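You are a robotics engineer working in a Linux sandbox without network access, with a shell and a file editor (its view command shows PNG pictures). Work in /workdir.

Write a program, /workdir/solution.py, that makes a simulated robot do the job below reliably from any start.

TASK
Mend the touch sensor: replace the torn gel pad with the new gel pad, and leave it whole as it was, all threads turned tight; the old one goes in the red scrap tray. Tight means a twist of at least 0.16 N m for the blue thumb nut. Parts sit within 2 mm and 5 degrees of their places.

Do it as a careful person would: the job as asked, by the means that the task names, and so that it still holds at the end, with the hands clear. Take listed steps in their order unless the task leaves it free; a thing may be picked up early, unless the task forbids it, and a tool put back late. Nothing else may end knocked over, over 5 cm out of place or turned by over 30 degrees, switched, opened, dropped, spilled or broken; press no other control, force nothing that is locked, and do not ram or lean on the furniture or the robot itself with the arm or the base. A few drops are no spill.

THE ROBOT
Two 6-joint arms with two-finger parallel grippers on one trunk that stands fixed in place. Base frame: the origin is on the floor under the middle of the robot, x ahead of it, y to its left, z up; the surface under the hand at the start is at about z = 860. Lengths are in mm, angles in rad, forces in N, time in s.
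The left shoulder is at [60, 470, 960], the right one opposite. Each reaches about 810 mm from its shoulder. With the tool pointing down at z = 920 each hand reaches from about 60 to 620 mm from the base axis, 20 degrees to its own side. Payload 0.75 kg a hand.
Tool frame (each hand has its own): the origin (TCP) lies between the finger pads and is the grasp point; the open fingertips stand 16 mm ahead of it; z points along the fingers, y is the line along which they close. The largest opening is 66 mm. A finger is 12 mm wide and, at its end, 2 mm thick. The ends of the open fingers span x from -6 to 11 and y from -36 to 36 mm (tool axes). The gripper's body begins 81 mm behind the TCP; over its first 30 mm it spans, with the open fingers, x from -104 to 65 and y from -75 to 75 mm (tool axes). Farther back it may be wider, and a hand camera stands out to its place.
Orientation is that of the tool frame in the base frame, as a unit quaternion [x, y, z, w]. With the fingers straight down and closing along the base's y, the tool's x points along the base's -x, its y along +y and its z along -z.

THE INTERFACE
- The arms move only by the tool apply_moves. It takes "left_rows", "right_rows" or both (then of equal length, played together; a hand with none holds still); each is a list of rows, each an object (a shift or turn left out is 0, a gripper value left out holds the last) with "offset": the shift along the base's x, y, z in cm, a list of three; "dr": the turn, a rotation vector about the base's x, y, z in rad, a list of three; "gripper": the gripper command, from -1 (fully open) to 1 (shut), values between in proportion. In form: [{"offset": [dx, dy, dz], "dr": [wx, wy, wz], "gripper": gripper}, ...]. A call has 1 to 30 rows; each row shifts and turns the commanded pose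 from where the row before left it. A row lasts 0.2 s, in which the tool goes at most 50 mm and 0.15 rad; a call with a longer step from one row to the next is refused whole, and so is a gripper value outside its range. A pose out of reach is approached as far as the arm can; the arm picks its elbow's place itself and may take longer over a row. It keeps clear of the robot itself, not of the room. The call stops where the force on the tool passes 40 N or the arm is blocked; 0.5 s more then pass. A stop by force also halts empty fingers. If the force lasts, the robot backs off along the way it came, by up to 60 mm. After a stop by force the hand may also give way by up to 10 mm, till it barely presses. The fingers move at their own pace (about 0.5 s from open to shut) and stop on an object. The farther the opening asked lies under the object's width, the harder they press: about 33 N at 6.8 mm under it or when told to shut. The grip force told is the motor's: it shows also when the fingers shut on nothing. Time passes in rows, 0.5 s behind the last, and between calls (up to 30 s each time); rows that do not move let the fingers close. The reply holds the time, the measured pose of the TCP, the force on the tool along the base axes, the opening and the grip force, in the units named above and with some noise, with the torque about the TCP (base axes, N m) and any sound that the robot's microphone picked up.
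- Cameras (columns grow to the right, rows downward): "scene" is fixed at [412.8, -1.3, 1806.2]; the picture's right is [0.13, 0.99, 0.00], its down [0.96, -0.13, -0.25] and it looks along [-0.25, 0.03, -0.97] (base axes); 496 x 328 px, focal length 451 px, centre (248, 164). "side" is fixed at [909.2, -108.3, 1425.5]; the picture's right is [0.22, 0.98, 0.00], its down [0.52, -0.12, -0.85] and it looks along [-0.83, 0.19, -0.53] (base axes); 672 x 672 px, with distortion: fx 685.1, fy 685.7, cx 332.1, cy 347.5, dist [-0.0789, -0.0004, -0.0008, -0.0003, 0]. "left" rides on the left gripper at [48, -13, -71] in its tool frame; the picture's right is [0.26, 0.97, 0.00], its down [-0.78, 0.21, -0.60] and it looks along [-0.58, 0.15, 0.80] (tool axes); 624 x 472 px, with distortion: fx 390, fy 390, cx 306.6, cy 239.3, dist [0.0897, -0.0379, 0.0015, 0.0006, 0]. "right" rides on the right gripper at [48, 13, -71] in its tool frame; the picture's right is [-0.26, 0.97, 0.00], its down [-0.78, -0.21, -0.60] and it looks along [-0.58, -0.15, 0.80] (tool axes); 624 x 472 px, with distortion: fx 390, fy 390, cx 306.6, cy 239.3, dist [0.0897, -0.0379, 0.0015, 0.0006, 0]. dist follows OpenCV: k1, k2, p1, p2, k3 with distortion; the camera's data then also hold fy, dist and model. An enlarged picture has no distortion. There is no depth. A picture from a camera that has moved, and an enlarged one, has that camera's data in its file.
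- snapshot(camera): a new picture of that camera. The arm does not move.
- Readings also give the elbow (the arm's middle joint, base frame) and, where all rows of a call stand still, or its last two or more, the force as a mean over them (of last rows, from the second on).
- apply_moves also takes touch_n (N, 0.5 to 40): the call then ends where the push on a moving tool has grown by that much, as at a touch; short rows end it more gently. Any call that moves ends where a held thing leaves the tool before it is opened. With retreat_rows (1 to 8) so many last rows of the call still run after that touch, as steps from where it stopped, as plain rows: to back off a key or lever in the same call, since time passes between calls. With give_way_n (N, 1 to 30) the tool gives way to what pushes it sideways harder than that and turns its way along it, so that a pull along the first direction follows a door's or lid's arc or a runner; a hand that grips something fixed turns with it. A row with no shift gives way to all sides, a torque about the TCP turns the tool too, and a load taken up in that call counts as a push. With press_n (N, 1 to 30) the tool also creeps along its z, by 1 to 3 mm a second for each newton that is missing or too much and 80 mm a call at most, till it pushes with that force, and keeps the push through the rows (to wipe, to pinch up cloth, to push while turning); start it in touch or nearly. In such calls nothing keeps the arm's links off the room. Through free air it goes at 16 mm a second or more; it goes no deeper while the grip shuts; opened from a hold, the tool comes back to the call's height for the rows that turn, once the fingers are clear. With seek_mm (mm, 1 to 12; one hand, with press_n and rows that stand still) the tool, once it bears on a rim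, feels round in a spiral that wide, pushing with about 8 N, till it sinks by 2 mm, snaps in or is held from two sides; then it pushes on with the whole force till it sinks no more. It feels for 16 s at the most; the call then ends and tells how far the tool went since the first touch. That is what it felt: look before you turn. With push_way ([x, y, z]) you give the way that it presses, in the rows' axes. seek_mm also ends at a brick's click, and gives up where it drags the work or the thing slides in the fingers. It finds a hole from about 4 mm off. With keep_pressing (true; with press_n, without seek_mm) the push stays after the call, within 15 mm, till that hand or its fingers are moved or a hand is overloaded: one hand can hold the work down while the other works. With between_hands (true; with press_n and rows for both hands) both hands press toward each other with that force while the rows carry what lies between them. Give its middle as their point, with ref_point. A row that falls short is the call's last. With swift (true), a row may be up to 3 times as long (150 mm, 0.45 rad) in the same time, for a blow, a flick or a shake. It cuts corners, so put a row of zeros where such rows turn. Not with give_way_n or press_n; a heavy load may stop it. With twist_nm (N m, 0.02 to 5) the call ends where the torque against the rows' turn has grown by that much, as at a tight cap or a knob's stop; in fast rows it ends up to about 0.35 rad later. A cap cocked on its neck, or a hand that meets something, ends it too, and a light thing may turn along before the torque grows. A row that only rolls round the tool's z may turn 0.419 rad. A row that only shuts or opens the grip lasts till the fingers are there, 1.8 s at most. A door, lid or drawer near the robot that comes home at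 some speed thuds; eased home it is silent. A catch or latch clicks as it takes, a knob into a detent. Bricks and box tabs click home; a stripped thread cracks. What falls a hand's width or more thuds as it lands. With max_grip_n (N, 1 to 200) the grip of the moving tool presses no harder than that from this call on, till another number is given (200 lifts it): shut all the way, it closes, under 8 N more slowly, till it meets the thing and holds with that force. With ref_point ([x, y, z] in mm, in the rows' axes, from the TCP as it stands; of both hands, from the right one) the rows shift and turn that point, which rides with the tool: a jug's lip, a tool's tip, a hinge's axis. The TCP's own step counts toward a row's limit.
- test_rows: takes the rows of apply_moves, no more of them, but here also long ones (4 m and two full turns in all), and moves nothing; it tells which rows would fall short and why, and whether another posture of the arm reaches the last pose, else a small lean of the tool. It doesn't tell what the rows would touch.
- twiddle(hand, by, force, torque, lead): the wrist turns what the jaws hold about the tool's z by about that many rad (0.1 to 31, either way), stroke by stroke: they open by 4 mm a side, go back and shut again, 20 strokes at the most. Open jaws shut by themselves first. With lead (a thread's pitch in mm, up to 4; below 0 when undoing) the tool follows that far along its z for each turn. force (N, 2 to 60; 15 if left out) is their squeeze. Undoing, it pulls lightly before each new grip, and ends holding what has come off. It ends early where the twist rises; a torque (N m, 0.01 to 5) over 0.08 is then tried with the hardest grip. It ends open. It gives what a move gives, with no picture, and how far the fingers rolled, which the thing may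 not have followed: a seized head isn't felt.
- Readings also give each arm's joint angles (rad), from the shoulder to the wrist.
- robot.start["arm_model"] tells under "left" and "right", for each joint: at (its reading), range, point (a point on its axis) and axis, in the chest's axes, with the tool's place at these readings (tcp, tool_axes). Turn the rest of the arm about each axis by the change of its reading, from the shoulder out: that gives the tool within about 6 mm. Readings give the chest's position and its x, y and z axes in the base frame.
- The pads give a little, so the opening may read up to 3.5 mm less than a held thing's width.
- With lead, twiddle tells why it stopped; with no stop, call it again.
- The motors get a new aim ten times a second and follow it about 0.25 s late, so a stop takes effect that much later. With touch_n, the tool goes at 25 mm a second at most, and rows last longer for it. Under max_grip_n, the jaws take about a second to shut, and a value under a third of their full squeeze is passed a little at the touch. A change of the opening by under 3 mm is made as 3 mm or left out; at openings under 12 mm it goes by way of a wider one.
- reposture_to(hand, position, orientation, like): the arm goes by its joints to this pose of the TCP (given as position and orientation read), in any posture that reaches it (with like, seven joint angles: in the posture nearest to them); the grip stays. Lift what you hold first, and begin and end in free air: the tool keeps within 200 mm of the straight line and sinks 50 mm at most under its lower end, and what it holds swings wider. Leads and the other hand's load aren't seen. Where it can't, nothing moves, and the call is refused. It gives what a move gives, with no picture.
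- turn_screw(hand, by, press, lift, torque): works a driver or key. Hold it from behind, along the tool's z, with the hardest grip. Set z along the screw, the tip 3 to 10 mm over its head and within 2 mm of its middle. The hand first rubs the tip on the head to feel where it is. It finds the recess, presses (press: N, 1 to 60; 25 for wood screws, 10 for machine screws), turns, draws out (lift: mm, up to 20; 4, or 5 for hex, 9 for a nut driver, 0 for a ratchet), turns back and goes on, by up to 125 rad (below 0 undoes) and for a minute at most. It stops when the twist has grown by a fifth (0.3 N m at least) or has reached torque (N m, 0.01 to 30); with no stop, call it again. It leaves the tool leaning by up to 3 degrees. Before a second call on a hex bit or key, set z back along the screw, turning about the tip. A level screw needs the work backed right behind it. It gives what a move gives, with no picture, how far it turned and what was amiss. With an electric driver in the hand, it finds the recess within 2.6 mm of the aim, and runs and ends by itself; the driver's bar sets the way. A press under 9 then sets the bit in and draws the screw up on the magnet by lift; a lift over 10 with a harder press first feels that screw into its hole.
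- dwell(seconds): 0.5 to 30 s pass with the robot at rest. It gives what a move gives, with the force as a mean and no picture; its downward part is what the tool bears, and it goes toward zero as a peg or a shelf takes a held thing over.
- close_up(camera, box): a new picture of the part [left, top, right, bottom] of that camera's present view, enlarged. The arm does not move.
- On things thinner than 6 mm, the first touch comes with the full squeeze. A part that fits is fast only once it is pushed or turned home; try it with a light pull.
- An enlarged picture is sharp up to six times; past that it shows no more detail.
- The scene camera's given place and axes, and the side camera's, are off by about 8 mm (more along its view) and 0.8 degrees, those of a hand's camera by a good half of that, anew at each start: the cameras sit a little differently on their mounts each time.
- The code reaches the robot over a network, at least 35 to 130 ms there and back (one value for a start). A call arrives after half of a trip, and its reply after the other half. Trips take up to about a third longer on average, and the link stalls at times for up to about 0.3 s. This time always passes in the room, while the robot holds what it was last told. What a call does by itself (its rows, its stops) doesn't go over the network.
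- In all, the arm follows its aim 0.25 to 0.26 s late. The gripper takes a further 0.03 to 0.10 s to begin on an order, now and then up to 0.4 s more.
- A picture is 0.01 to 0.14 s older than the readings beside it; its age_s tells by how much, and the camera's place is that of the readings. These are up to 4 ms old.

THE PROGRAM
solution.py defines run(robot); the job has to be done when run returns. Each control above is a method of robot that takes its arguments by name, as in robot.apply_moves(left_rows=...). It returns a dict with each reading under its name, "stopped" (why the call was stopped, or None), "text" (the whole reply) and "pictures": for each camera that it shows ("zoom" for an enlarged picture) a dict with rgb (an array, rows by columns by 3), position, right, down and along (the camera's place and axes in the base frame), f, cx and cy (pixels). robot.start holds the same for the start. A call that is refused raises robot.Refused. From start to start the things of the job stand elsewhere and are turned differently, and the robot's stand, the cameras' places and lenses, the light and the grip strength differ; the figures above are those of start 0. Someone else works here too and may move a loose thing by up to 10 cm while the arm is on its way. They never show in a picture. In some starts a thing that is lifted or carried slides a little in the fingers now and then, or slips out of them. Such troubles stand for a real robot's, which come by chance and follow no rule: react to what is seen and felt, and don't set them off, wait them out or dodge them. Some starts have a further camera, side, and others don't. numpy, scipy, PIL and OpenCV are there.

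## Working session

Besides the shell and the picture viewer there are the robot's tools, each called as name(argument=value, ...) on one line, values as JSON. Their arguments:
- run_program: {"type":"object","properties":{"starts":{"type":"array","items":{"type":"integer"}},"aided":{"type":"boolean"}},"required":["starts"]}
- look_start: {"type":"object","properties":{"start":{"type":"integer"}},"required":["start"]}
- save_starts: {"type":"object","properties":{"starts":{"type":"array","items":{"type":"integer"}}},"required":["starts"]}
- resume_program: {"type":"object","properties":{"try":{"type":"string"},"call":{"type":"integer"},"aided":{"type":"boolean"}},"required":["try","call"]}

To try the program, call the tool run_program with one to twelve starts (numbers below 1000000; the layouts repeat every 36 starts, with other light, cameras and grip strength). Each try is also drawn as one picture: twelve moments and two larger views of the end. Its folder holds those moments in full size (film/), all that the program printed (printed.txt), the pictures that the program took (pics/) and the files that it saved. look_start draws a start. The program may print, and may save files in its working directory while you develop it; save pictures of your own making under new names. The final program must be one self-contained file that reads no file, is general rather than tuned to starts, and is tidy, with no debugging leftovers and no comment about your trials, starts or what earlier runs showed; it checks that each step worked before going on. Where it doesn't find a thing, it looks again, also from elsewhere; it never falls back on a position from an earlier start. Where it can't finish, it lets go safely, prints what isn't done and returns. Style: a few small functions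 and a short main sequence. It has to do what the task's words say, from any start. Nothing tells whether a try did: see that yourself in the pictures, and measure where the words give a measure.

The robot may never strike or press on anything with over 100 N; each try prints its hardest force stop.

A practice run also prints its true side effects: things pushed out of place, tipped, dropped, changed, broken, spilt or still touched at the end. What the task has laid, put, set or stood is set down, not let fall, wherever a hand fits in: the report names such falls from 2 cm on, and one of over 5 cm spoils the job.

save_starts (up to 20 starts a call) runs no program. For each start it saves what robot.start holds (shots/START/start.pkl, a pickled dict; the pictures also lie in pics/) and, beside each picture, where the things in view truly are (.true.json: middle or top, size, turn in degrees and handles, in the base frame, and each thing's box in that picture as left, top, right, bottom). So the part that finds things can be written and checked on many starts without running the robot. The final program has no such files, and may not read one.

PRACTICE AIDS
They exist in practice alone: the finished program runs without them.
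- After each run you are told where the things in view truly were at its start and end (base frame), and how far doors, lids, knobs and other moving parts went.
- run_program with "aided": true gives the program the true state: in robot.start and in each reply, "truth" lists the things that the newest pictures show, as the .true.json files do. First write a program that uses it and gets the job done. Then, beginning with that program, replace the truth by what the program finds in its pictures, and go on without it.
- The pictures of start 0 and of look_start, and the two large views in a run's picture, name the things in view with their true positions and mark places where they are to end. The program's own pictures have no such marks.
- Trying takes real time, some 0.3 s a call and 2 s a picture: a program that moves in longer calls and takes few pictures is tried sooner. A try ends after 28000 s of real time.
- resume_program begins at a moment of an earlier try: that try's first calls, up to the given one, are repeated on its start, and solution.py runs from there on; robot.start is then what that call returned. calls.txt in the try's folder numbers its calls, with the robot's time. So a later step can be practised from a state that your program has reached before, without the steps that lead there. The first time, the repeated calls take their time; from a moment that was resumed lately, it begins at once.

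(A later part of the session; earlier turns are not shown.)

```bash
cd /workdir && ls && wc -l src/* && cat build.sh && cat src/a_geometry.py src/b_view.py
```

```text
__pycache__
build.sh
dev
lg.sh
m_scene0.png
m_scene1.png
m_scene2.png
mont.py
pics
reach.py
runs
sg.sh
sgt.sh
shots
solution.py
src
src_033
start0
summ.py
t.png
tile.py
  184 src/a_geometry.py
  149 src/b_view.py
  180 src/c_hand.py
  237 src/d_bench.py
  441 src/e_job.py
 1191 total
#!/bin/bash
# build.sh final | build.sh [RESUME] [STOP] [extra file]
cd /workdir
if [ "$1" = final ]; then cat src/*.py > solution.py; else
{ cat src/*.py; echo; echo "RESUME, STOP, EXTRA = ${1:-None}, ${2:-None}, lambda bench: None"; cat dev/harness.py; [ -n "$3" ] && cat $3; } > solution.py; fi
python3 -m py_compile solution.py && wc -l solution.py
"""Replace the touch sensor's torn gel pad: open the sensor, scrap the old pad, fit the new one, close it tight."""
from contextlib import suppress
from itertools import chain

import cv2
import numpy as np
from scipy.spatial.transform import Rotation

inv, norm = np.linalg.inv, np.linalg.norm
TABLE = 860.0
TIP = 16.0
DOWN = np.diag([-1.0, 1.0, -1.0])
LEAN, ROLL, FAR = 0.7, 2.52, 650.0
PITCH, THREAD, SNUG, TIGHT = 1.0, 6.0, 0.22, 0.32
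MATCH, SURE = 0.5, 0.7


class Mishap(Exception):
    """A step did not work out and may be tried again."""


# ---------------------------------------------------------------- geometry

def turn(vector):
    return Rotation.from_rotvec(vector).as_matrix()


def pose(position=(0, 0, 0), rotation=np.eye(3)):
    T = np.eye(4)
    T[:3, :3], T[:3, 3] = rotation, position
    return T


def level(position=(0, 0, 0), yaw=0.0):
    return pose(position, turn([0, 0, yaw]))


def yaw_of(T):
    return np.arctan2(T[1, 0], T[0, 0])


def tilt_of(T):
    return np.arccos(np.clip(T[2, 2], -1, 1))


def apply(T, points):
    return np.asarray(points, float) @ T[:3, :3].T + T[:3, 3]


def shifted(T, step):
    """T moved by a shift and, if six numbers are given, turned about its own origin."""
    return pose(T[:3, 3] + step[:3], turn(step[3:]) @ T[:3, :3] if len(step) > 3 else T[:3, :3])


def raised(T, height):
    return shifted(T, [0, 0, height])


def step_to(goal, T):
    return np.r_[goal[:3, 3] - T[:3, 3], Rotation.from_matrix(goal[:3, :3] @ T[:3, :3].T).as_rotvec()]


def apart(A, B):
    return norm(A[:2, 3] - B[:2, 3])


def tool_at(T, height, yaw=0.0):
    """The tool pointing down on a frame, with its fingertips this high over the origin."""
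    return T @ level((0, 0, height + TIP), yaw) @ pose(rotation=DOWN)


def grid(*axes):
    return np.stack(np.meshgrid(*axes), -1).reshape(-1, len(axes))


def spread(reach, pitch):
    run = np.arange(-reach, reach + 0.01, pitch)
    return grid(run, run, [0.0])


# ---------------------------------------------------------------- shapes

def box(length, width, radius=0.0):
    angle = np.linspace(0, np.pi / 2, 4 if radius else 1)
    corner = np.c_[length / 2 - radius + radius * np.cos(angle), width / 2 - radius + radius * np.sin(angle)]
    return np.vstack([corner, (corner * [-1, 1])[::-1], -corner, (corner * [1, -1])[::-1]])


def disc(diameter, x=0.0):
    angle = np.arange(24) * np.pi / 12
    return np.c_[x + diameter / 2 * np.cos(angle), diameter / 2 * np.sin(angle)]


class Prism:
    """A convex outline between two heights; `shown` names its top, bottom and upright edges that can be seen."""

    def __init__(self, outline, bottom, top, shown="tbu", solid=True):
        self.outline, self.bottom, self.top, self.shown, self.solid = outline, bottom, top, shown, solid
        sides = np.roll(outline, -1, 0) - outline
        self.run = np.r_[0, np.cumsum(norm(sides, axis=1))]
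        self.way = np.c_[sides / norm(sides, axis=1)[:, None], np.zeros(len(sides))]
        self.normal = np.vstack([np.cross(self.way, [0, 0, 1]), [0, 0, 1], [0, 0, -1]])
        self.offset = np.r_[(self.normal[:-2, :2] * outline).sum(1), top, -bottom]
        self.corners = np.vstack([np.c_[outline, np.full(len(outline), z)] for z in (bottom, top)])

    def moved(self, x, y, z):
        return Prism(self.outline + [x, y], self.bottom + z, self.top + z, self.shown, self.solid)

    def edges(self, eye, gap):
        """Rows of point and direction along the edges that face the eye."""
        facing = (self.normal @ eye > self.offset)[:-2]
        run = np.arange(gap / 2, self.run[-1], gap)
        side = np.searchsorted(self.run, run) - 1
        ring = np.c_[self.corners[side] + self.way[side] * (run - self.run[side])[:, None], self.way[side]]
        rows = [ring[(facing[side] & ("b" in self.shown)) | (eye[2] < self.bottom)]]
        if "t" in self.shown:
            rows.append(ring + [0, 0, self.top - self.bottom, 0, 0, 0])
        if "u" in self.shown:
            for x, y in self.outline[facing != np.roll(facing, 1)]:
                rows += [[x, y, z, 0, 0, 1] for z in np.arange(self.bottom + gap / 2, self.top, gap)]
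        return np.vstack(rows)

    def clearance(self, points):
        return (points @ self.normal.T - self.offset).max(1).min()

    def hides(self, eye, points):
        rate = (points - eye) @ self.normal.T + 1e-9
        cut = (self.offset - 0.2 - self.normal @ eye) / rate
        return self.solid & (np.where(rate < 0, cut, 0).max(1) < np.where(rate > 0, cut, 1).min(1).clip(max=1))


class Finger:
    """One finger's outline in the tool frame, as the hand's camera sees it."""
    solid = True

    def __init__(self, side, opening):
        tip = np.array([[-1.2, 0, TIP], [8.6, 0, TIP], [8.6, 2.07, TIP], [-1.2, 2.07, TIP]])
        root = tip + 45 * np.array([[-0.37, 0.104, -1], [0.204, 0.104, -1], [0.204, 0.438, -1], [-0.37, 0.438, -1]])
        self.corners = (np.vstack([tip, root]) + [0, opening / 2, 0]) * [1, side, 1]

    def edges(self, eye, gap):
        rows = []
        for a, b, part in ((0, 1, 0.9), (0, 4, 0.8), (2, 6, 0.55)):
            length = norm(self.corners[b] - self.corners[a])
            way = (self.corners[b] - self.corners[a]) / length
            rows += [np.r_[self.corners[a] + way * run, way] for run in np.arange(1.2, part * length, gap)]
        return np.array(rows)

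    def hides(self, eye, points):
        return np.zeros(len(points), bool)


def corners(shape, T):
    return apply(T, np.vstack([prism.corners for prism in shape]))


def fingers(opening):
    return [Finger(-1, opening), Finger(1, opening)]


def hand_hull(opening):
    """Points on the outside of the fingers, the camera and the gripper's body, in the tool frame."""
    jaws = [[x, side * (opening / 2 + 2 + 0.44 * h), TIP - h]
            for h in range(0, 91, 15) for x in (-2 - 0.37 * h, 0, 9 + 0.2 * h) for side in (-1, 1)]
    camera = [[x, y, z] for x, z in ((32, -56), (55, -68), (80, -82)) for y in (-36, -12, 12, 36)]
    return np.vstack([jaws, camera, grid(np.linspace(-104, 65, 7), np.linspace(-75, 75, 6), [-81])])


STUDS = -43.0, 43.0
POCKET = Prism(box(37, 31.1), 50, 56.1, "t", False)
BODY = [Prism(box(123.5, 83.3), 0, 17.9, "t"), Prism(box(49.4, 43.7, 1.7), 19.9, 56.1), POCKET,
        *[prism for x in STUDS for prism in (Prism(disc(11, x), 20, 64.8, "tu"), Prism(disc(6, x), 64.8, 80.3, "u"),
                                             Prism(disc(4, x), 80.3, 81.3, "t"))]]
NUT = [Prism(disc(21.8), 4.3, 13), Prism(disc(17), 0, 4.3, ""), Prism(disc(6.4), 0, 13, "t", False)]
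BEZEL = [Prism(box(110.2, 43.9, 12), -0.2, 7.5), Prism(box(27.6, 21.6), 0, 8.1, "t", False),
         *[Prism(disc(7.4, x), 0, 8, "t", False) for x in STUDS]]
PAD = [Prism(box(36.1, 30.1), 1.5, 15.8), Prism(box(25.5, 19.9, 2), 15.8, 25.8, "tu"), Prism(box(33.6, 27.6), 0, 1.5, "")]
TRAY = [Prism(box(110, 85, 8), 0, 26, "t", False), Prism(box(104, 79, 5), 4, 26, "t", False),
        *[Prism(box(104, 3) + [0, y], 0, 26, "") for y in (-41, 41)],
        *[Prism(box(3, 79) + [x, 0], 0, 26, "") for x in (-53.5, 53.5)]]

# Lowest and highest hue, saturation and value; the hue is OpenCV's, plus 20 so that red does not wrap.
GREEN, BLUE, RED = ((80, 100, 35), (115, 255, 255)), ((122, 155, 45), (135, 255, 255)), ((12, 115, 60), (24, 255, 255))
PALE_BLUE, GREY, WOOD = ((120, 55, 60), (134, 175, 255)), ((0, 0, 45), (180, 70, 255)), ((28, 50, 60), (45, 255, 255))


# ---------------------------------------------------------------- seeing

def camera_place(picture):
    axes = np.array([picture["right"], picture["down"], picture["along"]]).T
    return pose(picture["position"], Rotation.from_matrix(axes).as_matrix())


def balanced(rgb):
    """The picture without its colour cast, judged by its most yellow tenth, which is the table's wood."""
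    pixels = rgb[::4, ::4].reshape(-1, 3) + 1.0
    yellow = (pixels[:, :2].min(1) + 30) / (pixels[:, 2] + 30)
    gain = [1.3, 1, 0.65] / np.median(pixels[yellow >= np.quantile(yellow, 0.9)], 0)
    return (rgb * gain / gain[1]).clip(0, 255).astype(np.uint8)


def coloured(rgb, colour):
    hsv = cv2.cvtColor(rgb, cv2.COLOR_RGB2HSV)
    hsv[..., 0] = (hsv[..., 0] + 20) % 180
    return cv2.inRange(hsv, *colour) // 255


class View:
    """A picture, with the pose of the camera that took it."""

    def __init__(self, picture, place):
        self.rgb, self.place = picture["rgb"], place
        self.focal = np.array([picture["f"], picture.get("fy", picture["f"])])
        self.centre = np.array([picture["cx"], picture["cy"]]) - 0.5
        self.distortion = np.array(picture.get("dist", np.zeros(5)), float)
        self.tone = cv2.GaussianBlur(np.log(self.rgb.astype(np.float32) + 15), (0, 0), 0.7)
        self.free = np.ones(self.rgb.shape[:2], np.uint8)

    def project(self, points):
        local = apply(inv(self.place), points)
        x, y = np.moveaxis(local[..., :2] / local[..., 2:].clip(min=5), -1, 0)
        k1, k2, p1, p2, k3 = self.distortion
        r = np.minimum(x * x + y * y, 1.5)
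        gain = 1 + k1 * r + k2 * r ** 2 + k3 * r ** 3
        bent = [x * gain + 2 * p1 * x * y + p2 * (r + 2 * x * x), y * gain + p1 * (r + 2 * y * y) + 2 * p2 * x * y]
        return np.stack(bent, -1) * self.focal + self.centre

    def on_plane(self, pixels, z):
        flat = (np.asarray(pixels, float) - self.centre) / self.focal
        flat = cv2.undistortPoints(flat.reshape(-1, 1, 2), np.eye(3), self.distortion).reshape(-1, 2)
        rays = np.c_[flat, np.ones(len(flat))] @ self.place[:3, :3].T
        return self.place[:3, 3] + rays * (z - self.place[2, 3]) / rays[:, 2:].clip(max=-0.01)

    def read(self, image, pixels, outside=cv2.BORDER_REPLICATE):
        pixels = pixels.astype(np.float32)
        return cv2.remap(image, pixels[..., 0], pixels[..., 1], cv2.INTER_LINEAR, borderMode=outside)

    def region(self, points):
        hull = cv2.convexHull(self.project(points).clip(-9999, 9999).astype(np.int32))
        return cv2.fillConvexPoly(np.zeros_like(self.free), hull, 1)

    def cover(self, shape, T, margin=3):
        """Leave out of later fits what this shape hides; through its holes the view stays free."""
        hidden = np.zeros_like(self.free)
        for part in shape:
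            points = apply(T, part.corners)
            if part.solid:
                hidden |= self.region(points)
            else:
                hidden &= 1 - np.minimum(*map(self.region, np.split(points, 2)))
        self.free &= 1 - cv2.dilate(hidden, np.ones((2 * margin + 1,) * 2))

    def patches(self, colours, size, z, strict):
        """Level poses of the patches of these colours at height z, those of about this size and on wood first."""
        smooth = cv2.medianBlur(balanced(self.rgb), 3)
        masks, wood, found = [coloured(smooth, colour) * self.free for colour in colours], coloured(smooth, WOOD), []
        for contour in sum((cv2.findContours(mask, cv2.RETR_EXTERNAL, cv2.CHAIN_APPROX_NONE)[0] for mask in masks), ()):
            if len(contour) > 12:
                middle, sides, angle = cv2.minAreaRect(self.on_plane(contour[:, 0], z)[:, :2].astype(np.float32))
                T = level((*middle, z), np.radians(angle + 90 * (sides[1] > sides[0])))
                misfit = abs(np.log((np.sort(sides)[::-1] + 1) / size)).max()
                on_wood = self.read(wood, self.project(apply(T, np.c_[disc(size[0] + 45), np.zeros(24)]))[None]).mean()
                if (misfit < 0.55 and on_wood > 0.3 if strict else misfit < 0.8) and 170 < middle[0] < 640:
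                    found.append((misfit - on_wood, T))
        return [T for _, T in sorted(found, key=lambda item: item[0])]

    def outline(self, shape, T, gap):
        """The shape's edge points in its own frame, their pixels, the normals there, and which are in sight."""
        eye = apply(inv(T), self.place[:3, 3])
        rows = np.vstack([part.edges(eye, gap) for part in shape])
        rows = rows[~np.any([part.hides(eye, rows[:, :3]) for part in shape], 0)]
        pixels = self.project(apply(T, rows[:, :3]))
        way = self.project(apply(T, rows[:, :3] + 0.1 * rows[:, 3:])) - pixels
        normals = way[:, ::-1] * [-1, 1] / (norm(way, axis=1)[:, None] + 1e-9)
        return rows[:, :3], pixels, normals, self.read(self.free, pixels[None], cv2.BORDER_CONSTANT)[0] > 0

    def edge_near(self, pixels, normals, span):
        """Offset and strength of the best edge within span pixels along each normal."""
        run = np.arange(-span - 1, span + 1.1, 0.5)
        line, along = pixels[:, None] + normals[:, None] * run[:, None], normals[:, None, ::-1] * [1, -1]
        profile = np.mean([self.read(self.tone, line + k * along) for k in (-1.5, 0, 1.5)], 0)
        rise = norm(profile[:, 2:] - profile[:, :-2], axis=2)
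        before, at, after, run = rise[:, :-2], rise[:, 1:-1], rise[:, 2:], run[2:-2]
        score = (at >= np.maximum(before, after)) * np.minimum(at, 0.12 + 0.2 * at) * np.exp(-0.8 * (run / span) ** 2)
        best = np.arange(len(pixels)), score.argmax(1)
        fine = 0.25 * (before - after)[best] / np.minimum((before - 2 * at + after)[best], -1e-6)
        return run[best[1]] + fine.clip(-0.5, 0.5), at[best] * (score[best] > 0)

    def search(self, shape, starts, shifts, keep):
        """The few shifted starts whose outline lies best on the picture's edges."""
        soft = cv2.GaussianBlur(self.tone, (0, 0), 1.5)
        found = []
        for start in starts:
            points, _, normals, _ = self.outline(shape, start, 3.0)
            pixels = self.project(apply(start, points) + shifts[:, None])
            contrast = norm(self.read(soft, pixels + 3 * normals) - self.read(soft, pixels - 3 * normals), axis=2)
            score = np.where(self.read(self.free, pixels, cv2.BORDER_CONSTANT), contrast.clip(max=0.2), 0.06).mean(1)
            found += [(score[i], shifted(start, shifts[i])) for i in np.argsort(-score)[:max(keep // len(starts), 1)]]
        return [T for _, T in sorted(found, key=lambda item: -item[0])[:keep]]

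    def fit(self, shape, start, doubt, spans):
        """Pull the outline onto the picture's edges; gives the pose and the share of the outline that matches."""
        change, prior = np.zeros(6), np.diag(1 / np.square(doubt))
        for span in spans:
            T = shifted(start, change)
            points, pixels, normals, seen = self.outline(shape, T, 1.2)
            if seen.sum() < 20:
                return T, 0.0
            points, pixels, normals = points[seen], pixels[seen], normals[seen]
            offset, strength = self.edge_near(pixels, normals, span)
            trust = ((strength - 0.03) / 0.08).clip(0, 1)
            slope = np.stack([((self.project(apply(shifted(T, d), points)) - pixels) * normals).sum(1) / d.sum()
                              for d in np.diag([0.01] * 3 + [1e-4] * 3)], 1)
            for width in np.geomspace(span, max(span / 5, 0.6), 6):
                weight = trust / (1 + (offset / width) ** 2) ** 2 / (2 * width) ** 2
                step = np.linalg.solve(slope.T @ (slope * weight[:, None]) + prior,
                                       slope.T @ (weight * offset) - prior @ change)
                change, offset = change + step, offset - slope @ step
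        return shifted(start, change), np.sum((abs(offset) < 1) & (trust > 0.3)) / max(len(points), 50 + 0.1 * len(seen))

    def locate(self, shape, starts, shifts, doubt, spans=(5, 3, 2), keep=9):
        fits = [self.fit(shape, start, doubt, spans) for start in self.search(shape, starts, shifts, keep) + starts[:1]]
        return max(fits, key=lambda fit: fit[1])

    def tumbled(self, shape, middle, heights, around):
        """Locate a shape that may lie any way up, at these heights on the line of sight to its middle or around them."""
        ray = self.place[:3, 3] - middle
        shifts = np.vstack([(TABLE + height - middle[2]) * ray / ray[2] + around for height in heights])
        foot = pose((0, 0, -np.ptp(corners(shape, pose())[:, 2]) / 2))
        starts = [pose(middle, rotation) @ foot for rotation in Rotation.random(1200, random_state=0).as_matrix()
                  if shape is not BEZEL or rotation[2, 2] > 0.4]
        T, match = self.locate(shape, starts, shifts, np.repeat([10, 0.2], 3), (10, 7, 5, 3, 2, 2), 60)
        return T, match * min(self.outline(shape, T, 3)[3].mean() / 0.7, 1)
```

```bash
cd /workdir && cat src/c_hand.py src/d_bench.py
```

```text
# ---------------------------------------------------------------- the hands

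class Hand:
    """One arm. Its poses are the readings, with the skew that its camera finds taken out of the orientation."""
    SPAN, WRIST, CLEAR = 578.0, 200.0, TABLE + TIP + 125

    def __init__(self, robot, side):
        self.robot, self.side, self.reply = robot, side, robot.start
        model = robot.start["arm_model"][side]
        self.shoulder = np.add(model["point"][1], robot.start["chest position"])
        self.roll_sense = -np.sign(np.dot(model["axis"][6], model["tool_axes"][2]))
        self.skew, self.aim = np.eye(3), DOWN
        self.told_mount, self.mount = inv(self.pose) @ camera_place(robot.start["pictures"][side]), None
        self.held, self.grip = None, None

    def reading(self, name):
        return np.array(self.reply[f"{self.side}_{name}"], float)

    def outward(self, position):
        """The turn about the upright that points the base's x from the shoulder to a position."""
        return turn([0, 0, np.arctan2(position[1] - self.shoulder[1], position[0] - self.shoulder[0])])

    def skew_at(self, position):
        return self.outward(position) @ self.skew @ self.outward(position).T

    @property
    def read_pose(self):
        return pose(self.reading("position"), Rotation.from_quat(self.reading("orientation")).as_matrix())

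    @property
    def pose(self):
        T = self.read_pose
        return pose(T[:3, 3], self.skew_at(T[:3, 3]) @ T[:3, :3])

    @property
    def opening(self):
        return float(self.reading("gripper_width"))

    @property
    def wound(self):
        return self.roll_sense * self.reading("joint angles")[6]

    def wind(self, T):
        """The wrist's roll at a tool pose."""
        return yaw_of(pose(rotation=self.outward(T[:3, 3]).T @ T[:3, :3] @ DOWN))

    def distance(self, T):
        return norm(T[:2, 3] - self.shoulder[:2])

    def leaning(self, T, pivot=None):
        """T, leant outward about a pivot as far as it takes to reach it with ease."""
        pivot = (T if pivot is None else pivot)[:3, 3]
        leans = Rotation.from_rotvec(np.outer(np.arange(0, -0.8, -0.02), self.outward(pivot)[:, 1]))
        wrists = pivot + leans.apply(apply(T, [0, 0, -self.WRIST]) - pivot)
        lean = leans[np.argmin(norm(wrists - self.shoulder, axis=1).clip(min=self.SPAN))].as_matrix()
        return pose(pivot + lean @ (T[:3, 3] - pivot), lean @ T[:3, :3])

    def play(self, rows, **options):
        """Run the rows, and tell whether the touch, twist or seat that the options wait for ended them."""
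        for i in range(0, len(rows), 30):
            self.reply = self.robot.apply_moves(**{self.side + "_rows": rows[i:i + 30]}, **options)
            why = self.reply["stopped"] or ""
            for row in rows[i:i + 30]:
                self.aim = turn(row.get("dr", [0, 0, 0])) @ self.aim
            if "now the measured" in why:
                self.aim = self.read_pose[:3, :3]
            if "asked" in why or "seek_mm" in options:
                return True
            if why:
                raise Mishap(f"the {self.side} hand {why}")
        return False

    def shift(self, step, pace=35.0, swing=0.13, rest=0, **options):
        step = np.r_[step, 0, 0, 0][:6]
        count = int(max(norm(step[:3]) / pace, norm(step[3:]) / swing)) + 1
        unit = np.repeat([0.1, 0.001], 3)
        parts = np.diff(np.round(np.linspace(0, step, count + 1) / unit) * unit, axis=0)
        rows = [{"offset": list(part[:3] / 10), "dr": list(part[3:])} for part in parts]
        return self.play(rows + [{"offset": [0, 0, 0]}] * rest, **options)

    def move(self, goal, pace=35.0):
        goal = pose(goal[:3, 3], self.skew_at(goal[:3, 3]).T @ goal[:3, :3])
        self.shift(step_to(goal, pose(self.reading("position"), self.aim)), pace, rest=1)

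    def upright(self, position, wind):
        return pose(position, self.outward(position) @ turn([0, 0, wind]) @ DOWN)

    def roll(self, goal, swing=0.41, step=(0, 0, 0), **options):
        """Turn the wrist to this roll, which grows anticlockwise as seen from above."""
        return self.shift(np.r_[step, (self.wound - goal) * self.aim[:, 2]], swing=swing, **options)

    def back_off(self, height):
        """Lift the tool to this height at least; the joints' friction swallows part of each lift."""
        for _ in range(3):
            if self.pose[2, 3] < height:
                self.shift([0, 0, height + 12 - self.pose[2, 3]], 10)

    def rise(self):
        if self.pose[2, 3] < self.CLEAR - 12:
            self.move(self.leaning(raised(self.pose, self.CLEAR + 6 - self.pose[2, 3])), 20)

    def travel(self, goal):
        """Go to a pose, above everything on the table unless it is close by."""
        if apart(goal, self.pose) > 25 or abs(self.wind(goal) - self.wound) > 0.4:
            self.rise()
            if abs(self.wind(goal) - self.wound) > 0.6:
                self.roll(self.wind(goal))
            if goal[2, 3] < self.CLEAR - 12:
                self.move(self.leaning(raised(goal, self.CLEAR - goal[2, 3])))
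        self.move(self.leaning(goal), 25)

    def aside(self):
        goal = pose(self.shoulder + [200, 0, 170], DOWN)
        if apart(goal, self.pose) > 25:
            self.travel(goal)

    def glide(self, goal, within=1.0):
        """Come down on a position, mending on the way the sideways miss that the joints' friction leaves."""
        spare = self.pose[2, 3] - goal[2, 3] + 30
        for _ in range(12):
            miss = goal[:3, 3] - self.pose[:3, 3]
            if miss[2] > -1.5 and (norm(miss[:2]) < within or miss[2] > 2):
                break
            sag = 2 * max(0, -miss @ self.outward(goal[:3, 3])[:, 0])  # an inward step makes the arm sink
            drop = np.clip(-miss[2] - sag, 0, max(4, -miss[2] / 2))
            spare -= drop
            if spare < 0:
                raise Mishap(f"something is in the way of the {self.side} hand")
            self.shift(np.r_[0.7 * miss[:2], -drop], 8)

    def touch_down(self, goal):
        """Lower the tool till it touches, and tell how far above the goal it stays."""
        gap = self.pose[2, 3] - goal[2, 3]
        for _ in range(4):
            self.shift([0, 0, -gap - 18], 3, touch_n=5)
            before, gap = gap, self.pose[2, 3] - goal[2, 3]
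            if gap < 2 or gap > before - 0.5:
                break
        return gap

    def jaws(self, opening, **options):
        self.play([{"gripper": 1 - min(opening, 66) / 33}], **options)

    def shut_on(self, thing, force=200):
        self.jaws(0, max_grip_n=force)
        if not self.feels(thing):
            raise Mishap(f"the fingers missed the {thing.name}")

    def feels(self, thing):
        return any(-4.5 < self.opening - width < 2.5 for _, width in thing.grips)

    def view(self):
        """A picture from the hand's camera, whose place on the hand is found once from the fingers' outline."""
        picture = self.robot.snapshot(camera=self.side)["pictures"][self.side]
        if self.mount is None:
            shifts = grid(*[np.arange(-9, 9.1, 1.2)] * 2, np.arange(-18, 18.1, 2)) @ self.told_mount[:3, :3].T
            view = View(picture, self.told_mount)
            T, _ = view.locate(fingers(self.opening), [pose()], shifts, np.repeat([8, 0.006], 3), (8, 5, 3, 2))
            self.mount = inv(T) @ self.told_mount
        tool = camera_place(picture) @ inv(self.told_mount)
        view = View(picture, pose(tool[:3, 3], self.skew_at(tool[:3, 3]) @ tool[:3, :3]) @ self.mount)
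        view.tool = view.place @ inv(self.mount)
        view.cover(fingers(self.opening), view.tool)
        return view

    def look_round(self):
        """Views of the table all round the hand's own side."""
        for angle in np.sign(self.shoulder[1]) * np.array([-1.1, -0.6, 0]):
            self.travel(level(self.shoulder, angle) @ pose((260, 0, 150), DOWN))
            yield self.view()

    def straighten(self, view, T):
        """A thing that stands level was seen at T: learn the skew from its tilt, and give its level pose."""
        here, fix = view.tool[:3, 3], turn(np.cross(T[:3, 2], [0, 0, 1]))
        self.skew = self.outward(here).T @ fix @ self.outward(here) @ self.skew
        swing = pose(here - fix @ here, fix)
        view.place = swing @ view.place
        return level((swing @ T)[:3, 3], yaw_of(T))


# ---------------------------------------------------------------- the things on the table

class Thing:
    """`face` is the colours, size and height of the face that it is known by; the fingertips go `hold` above its foot."""

    def __init__(self, name, shape, face, hold=0.0, widths=(), seat=None, fitted=False):
        self.name, self.shape, self.face, self.hold, self.seat, self.fitted = name, shape, face, hold, seat, fitted
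        self.grips = [(np.pi * (k / len(widths) + half), width) for k, width in enumerate(widths) for half in (0, 1)]
        self.place, self.lost, self.turns, self.misses = None, False, 0.0, 0

    @property
    def rest(self):
        """Where it lies on the sensor; a nut stands higher by the turns that it is undone."""
        return np.add(self.seat, [0, 0, PITCH * np.clip(self.turns, 0, THREAD)])


class Bench:
    """What is known of the things and of the free room between them."""
    CELL, CELLS = 4.0, (160, 400)
    # Where round its last place a thing is sought, how much its pose may give, the edges' spans, and the fits tried.
    WIDE = spread(27, 3), [15, 15, 15, 0.06, 0.06, 0.08], (12, 8, 5, 3, 2), 9
    NEAR = spread(12, 1.5), [4, 4, 4, 0.012, 0.012, 0.06], (5, 3, 2), 9
    FINE = spread(3, 1.5), [1, 1, 0.15, 0.001, 0.001, 0.003], (4, 3, 2), 75

    def __init__(self, robot):
        self.robot, self.hands = robot, [Hand(robot, "left"), Hand(robot, "right")]
        self.sensor = Thing("sensor", BODY, ([GREY], (123, 83), 18), 28, [44])
        self.tray = Thing("tray", TRAY, ([RED], (110, 85), 20))
        self.bezel = Thing("bezel", BEZEL, ([GREEN], (110, 44), 7), 2.5, [44], (0, 0, 66), True)
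        self.nuts = [Thing("nut", NUT, ([BLUE], (23, 23), 11), 5, [22] * 6, (x, 0, 74), True) for x in STUDS]
        self.old = Thing("torn pad", PAD, ([GREY], (38, 32), 16), 10.5, [30, 36], (0, 0, 50), True)
        self.new = Thing("new pad", PAD, ([PALE_BLUE, GREY], (38, 32), 16), 10.5, [30, 36], (0, 0, 50))
        self.things = [self.sensor, self.tray, self.bezel, *self.nuts, self.old, self.new]
        self.hand, self.home, self.blocked = None, None, []
        self.clutter, self.room = np.full(self.CELLS, np.nan), None
        self.corner, self.scene_error, self.pulled = np.array([100.0, -800.0]), np.zeros(3), np.zeros(3)

    def standing(self):
        return [thing for thing in self.things if not thing.fitted and all(hand.held is not thing for hand in self.hands)]

    def shape(self, thing):
        fitted = [part for part in self.things if part.fitted and thing is self.sensor]
        return thing.shape + [prism.moved(*part.rest) for part in fitted for prism in part.shape]

    def hand_for(self, thing, favourite):
        """The hand that holds a thing, else the favourite if it gets there, else the nearer one."""
        return min(self.hands, key=lambda hand: (hand.held is not thing, hand is not favourite
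                                                 or hand.distance(thing.place) > FAR, hand.distance(thing.place)))

    def put(self, thing, T):
        """Note a thing's place; the sensor and its parts move as one, and each of two like ends keeps its name."""
        if tilt_of(T) < 0.1:
            T = level(T[:3, 3], yaw_of(T))
        if thing.place is not None and T[:3, 0] @ thing.place[:3, 0] < 0:
            T = T @ level(yaw=np.pi)
        if thing.lost and thing in self.nuts:
            *aside, height = (inv(self.sensor.place) @ T)[:3, 3] - thing.seat
            thing.fitted = norm(aside) < 6 and abs(height - 3) < 8 and tilt_of(T) < 0.2
            thing.turns = np.clip(thing.turns, height / PITCH - 1, height / PITCH + 1)
        thing.place, thing.lost = T, False
        for part in self.things:
            if part.fitted and self.sensor.place is not None:
                part.place = self.sensor.place @ level(part.rest)

    def spot(self, view, thing, strict=True):
        """Patches of the thing's colour where no like thing is known to be."""
        colours, size, z = (*self.bezel.face[:2], 73) if thing is self.sensor and self.bezel.fitted else thing.face
        likes = [other for other in self.things
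                 if other.shape is thing.shape and other is not thing and other.place is not None and not other.lost]
        for other in likes:
            view.cover(other.shape, other.place, 5)
        patches = view.patches(colours, size, TABLE + z, strict)
        return [T for T in patches if all(apart(T, other.place) > 18 for other in likes)
                and (thing.place is None or apart(T, thing.place) < 400)
                and not (GREY in colours and self.clutter[self.cells(T[:3, 3])] > 0.4)][:3]

    def scene(self):
        for hand in self.hands:
            hand.aside()
        picture = self.robot.snapshot(camera="scene")["pictures"]["scene"]
        return View(picture, shifted(camera_place(picture), self.scene_error))

    def survey(self):
        """Find the things from above, or else from the hands, and map the clear wood round them."""
        for count, view in enumerate(chain([self.scene()], *(hand.look_round() for hand in self.hands))):
            for thing in self.standing():
                for T in self.spot(view, thing)[:1] if thing.place is None else []:
                    self.put(thing, raised(T, TABLE - T[2, 3]))
            if count == 0:
                self.map_room(view)
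            missing = [thing.name for thing in self.standing() if thing.place is None]
            if not missing:
                return
        raise Mishap(f"the {missing[0]} is not to be seen")

    def cells(self, points):
        return tuple(((points[..., :2] - self.corner) / self.CELL).astype(int).clip(0, np.subtract(self.CELLS, 1)).T)

    def map_room(self, view):
        """Add what a view shows to the map of the clutter; what no view has shown is no room either."""
        x, y = (self.corner[k] + self.CELL * np.arange(self.CELLS[k]) for k in (0, 1))
        pixels = view.project(grid(x, y, [TABLE])).reshape(len(y), len(x), 2).swapaxes(0, 1)
        fresh = np.isnan(self.clutter) & (cv2.erode(view.read(view.free, pixels, cv2.BORDER_CONSTANT), np.ones((5, 5))) > 0)
        for thing in self.standing():
            if thing.place is not None:
                view.free &= 1 - cv2.dilate(view.region(corners(self.shape(thing), thing.place)), np.ones((13, 13)))
        top = view.read(cv2.medianBlur(balanced(view.rgb), 5), pixels)
        rough = cv2.morphologyEx(np.log(top[..., 1] + np.float32(15)), cv2.MORPH_GRADIENT, np.ones((2, 2))) > 0.12
        taken = (rough | (coloured(top, WOOD) == 0)) * view.read(view.free, pixels)
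        self.clutter[fresh] = cv2.blur(taken.astype(np.float32), (7, 7))[fresh]
        self.room = cv2.distanceTransform((self.clutter < 0.3).astype(np.uint8), cv2.DIST_L2, 5) * self.CELL

    def realign(self, step):
        """The hand has found the sensor this far from where the scene camera did: move the rest alike."""
        self.scene_error, self.corner = self.scene_error + step, self.corner + step[:2]
        for thing in self.standing()[1:]:
            thing.place = shifted(thing.place, step)

    def crowding(self, points, spared=None, margin=22.0):
        """How near these points come to other things: nothing from the margin on, and 10 for each touch."""
        gaps = [np.maximum(self.room[self.cells(points)], points[:, 2] - TABLE - 45).min()]
        for thing in self.standing():
            local = apply(inv(thing.place), points)
            if thing is not spared and norm(local, axis=1).min() < 100 + margin:
                gaps += [prism.clearance(local) for prism in self.shape(thing) if prism.solid]
        return 10 * np.sum((1 - np.minimum(gaps, margin) / margin) ** 3)

    def choose(self, options, cost_of, points_of, spared=None):
        """The option whose own cost and crowding add up to the least."""
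        costs, least, best = [cost_of(option) for option in options], np.inf, None
        for i in np.argsort(costs):
            if costs[i] < least and (total := costs[i] + self.crowding(points_of(options[i]), spared)) < least:
                least, best = total, options[i]
        if best is None:
            raise Mishap("there is no room")
        return best

    def see_held(self, hand):
        """A new picture from the hand, in which what it holds is measured and then left out."""
        view = hand.view()
        if hand.held:
            slides = grid(np.arange(-9, 9.1, 1.5), [-1.5, 0, 1.5], np.arange(-6, 6.1, 3)) @ view.tool[:3, :3].T
            starts = [view.tool @ pose(hand.grip[:3, 3], turn([0, pitch, 0]) @ hand.grip[:3, :3]) for pitch in (0, -0.2, 0.2)]
            if hand.held in self.nuts:  # from afar, a nut looks much the same either way up
                starts.append(starts[0] @ pose((0, 0, 13), DOWN))
            T, match = view.locate(hand.held.shape, starts, slides, np.repeat([5, 0.03], 3), keep=12)
            if match < MATCH:
                hand.held.lost = True
                raise Mishap(f"the {hand.held.name} is not seen in the fingers")
            hand.grip = inv(view.tool) @ T
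            view.cover(hand.held.shape, T)
        return view

    def measure(self, view, thing, scope):
        shifts, doubt, *rest = scope
        if thing is self.tray and any(hand.held for hand in self.hands):  # too little of it shows to tell a tilt
            doubt = np.multiply(doubt, [1, 1, 1, 0.05, 0.05, 1])
        starts = [shifted(thing.place, [0, 0, 0, 0, 0, yaw * doubt[5]]) for yaw in (0, -1, 1)]
        return view.locate(self.shape(thing), starts, shifts, doubt, *rest)

    def seek(self, view, thing):
        """Fits wherever the thing's colour shows: level on the table; for a part also any way up, and on the sensor."""
        for patch in self.spot(view, thing):
            starts = [raised(patch, TABLE - patch[2, 3]) @ level(yaw=np.pi * k / 20) for k in range(20)]
            yield view.locate(self.shape(thing), starts, spread(12, 3), *self.WIDE[1:])
        if thing.seat:
            for patch in self.spot(view, thing, strict=False):
                yield view.tumbled(thing.shape, patch[:3, 3], range(6, 95, 11), spread(6, 2))
            T, match = self.measure(view, self.sensor, self.WIDE)
            if match > MATCH and apart(T, view.tool) < 90:
                yield view.locate(thing.shape, [T @ level(thing.rest)], *self.NEAR)
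                if thing.shape is PAD and view.fit([POCKET], T, *self.FINE[1:3])[1] < 0.8:
                    T, match = view.tumbled(PAD, apply(T, [0, 0, 70]), (64, 76), spread(18, 3))
                    yield T, match + 0.1  # something does hide the pocket's rim

    def sight(self, hand, thing, scope=NEAR):
        """Measure a thing's place in a new picture from the hand."""
        def merit(fit):
            return fit[1] - 0.1 * (tilt_of(fit[0]) > 0.1) - apart(fit[0], view.tool) / 1200

        view = self.see_held(hand)
        fits = [fit for fit in [self.measure(view, thing, scope)] if fit[1] > (SURE if thing.lost else MATCH)]
        if scope is self.WIDE and (thing.lost or thing.misses or not fits or fits[0][1] < SURE):
            fits += [fit for fit in self.seek(view, thing) if fit[1] > SURE]
        if not fits:
            thing.lost = thing.lost or scope is self.WIDE
            raise Mishap(f"the {thing.name} is not where it was")
        T, _ = max(fits, key=merit)
        self.put(thing, T if thing.seat else hand.straighten(view, T))
        return view

    def check_seat(self, part):
        """Give a part up for lost if its outline fits clearly better away from its seat."""
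        view = self.sight(self.hand, self.sensor)
        _, seated = view.fit(part.shape, part.place, [0.3, 0.3, 0.15, 0.003, 0.003, 0.01], (3, 2))
        T, free = view.locate(part.shape, [part.place], grid([-1, 1], [-1, 1], np.arange(0, 16, 1.5)), np.repeat([3, 0.05], 3))
        if free < MATCH or (free > seated + 0.15 and norm(step_to(T, part.place)[:3]) > (4 if part in self.nuts else 2)):
            part.place, part.lost = T, True
            raise Mishap(f"the {part.name} does not sit in its place")

    def look_over(self, hand, thing, side=0):
        """Look down on a thing from above everything, from its handier side or the other, and follow it if it moved."""
        for other in self.hands:
            if other is not hand:
                other.aside()
        if hand.mount is None and thing.seat:  # only a large thing shows a hand's skew
            self.look_over(hand, min(self.sensor, self.tray, key=lambda large: hand.distance(large.place)))
        stand_off = pose((25, -35 * np.sign(hand.told_mount[1, 3]) if hand.held else 0, 0))
        for _ in range(3):
            foot = level((*thing.place[:2, 3], TABLE), yaw_of(thing.place))
            looks = [tool_at(foot, 135, yaw) @ stand_off for yaw in (np.pi / 2, -np.pi / 2)]
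            look = sorted(looks, key=lambda T: abs(hand.wind(T)))[side]
            hand.travel(hand.leaning(hand.upright(look[:3, 3], np.clip(hand.wind(look), -ROLL, ROLL)), foot))
            self.sight(hand, thing, self.WIDE)
            if apart(foot, thing.place) < 35:
                return
            thing.lost = bool(thing.seat)  # a part seen from afar may be something else

    def hiding_places(self, thing):
        last = thing.place
        yield last
        yield from self.spot(self.scene(), thing, strict=False)
        ring = [shifted(last, [x, y, 0]) for x, y in disc(220)[::3]]
        yield from (T for T in ring if self.room[self.cells(T[:3, 3])] > 15)

    def hunt(self, thing):
        """Look for a lost thing where it last was, where its colour shows from above, and then round about."""
        last = thing.place
        for place in self.hiding_places(thing):
            for side in (0, 1):
                thing.place = place
                with suppress(Mishap):
                    return self.look_over(self.hand_for(thing, self.hand), thing, side)
                thing.place, thing.lost = last, True
        raise Mishap(f"the {thing.name} is not to be found")
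```

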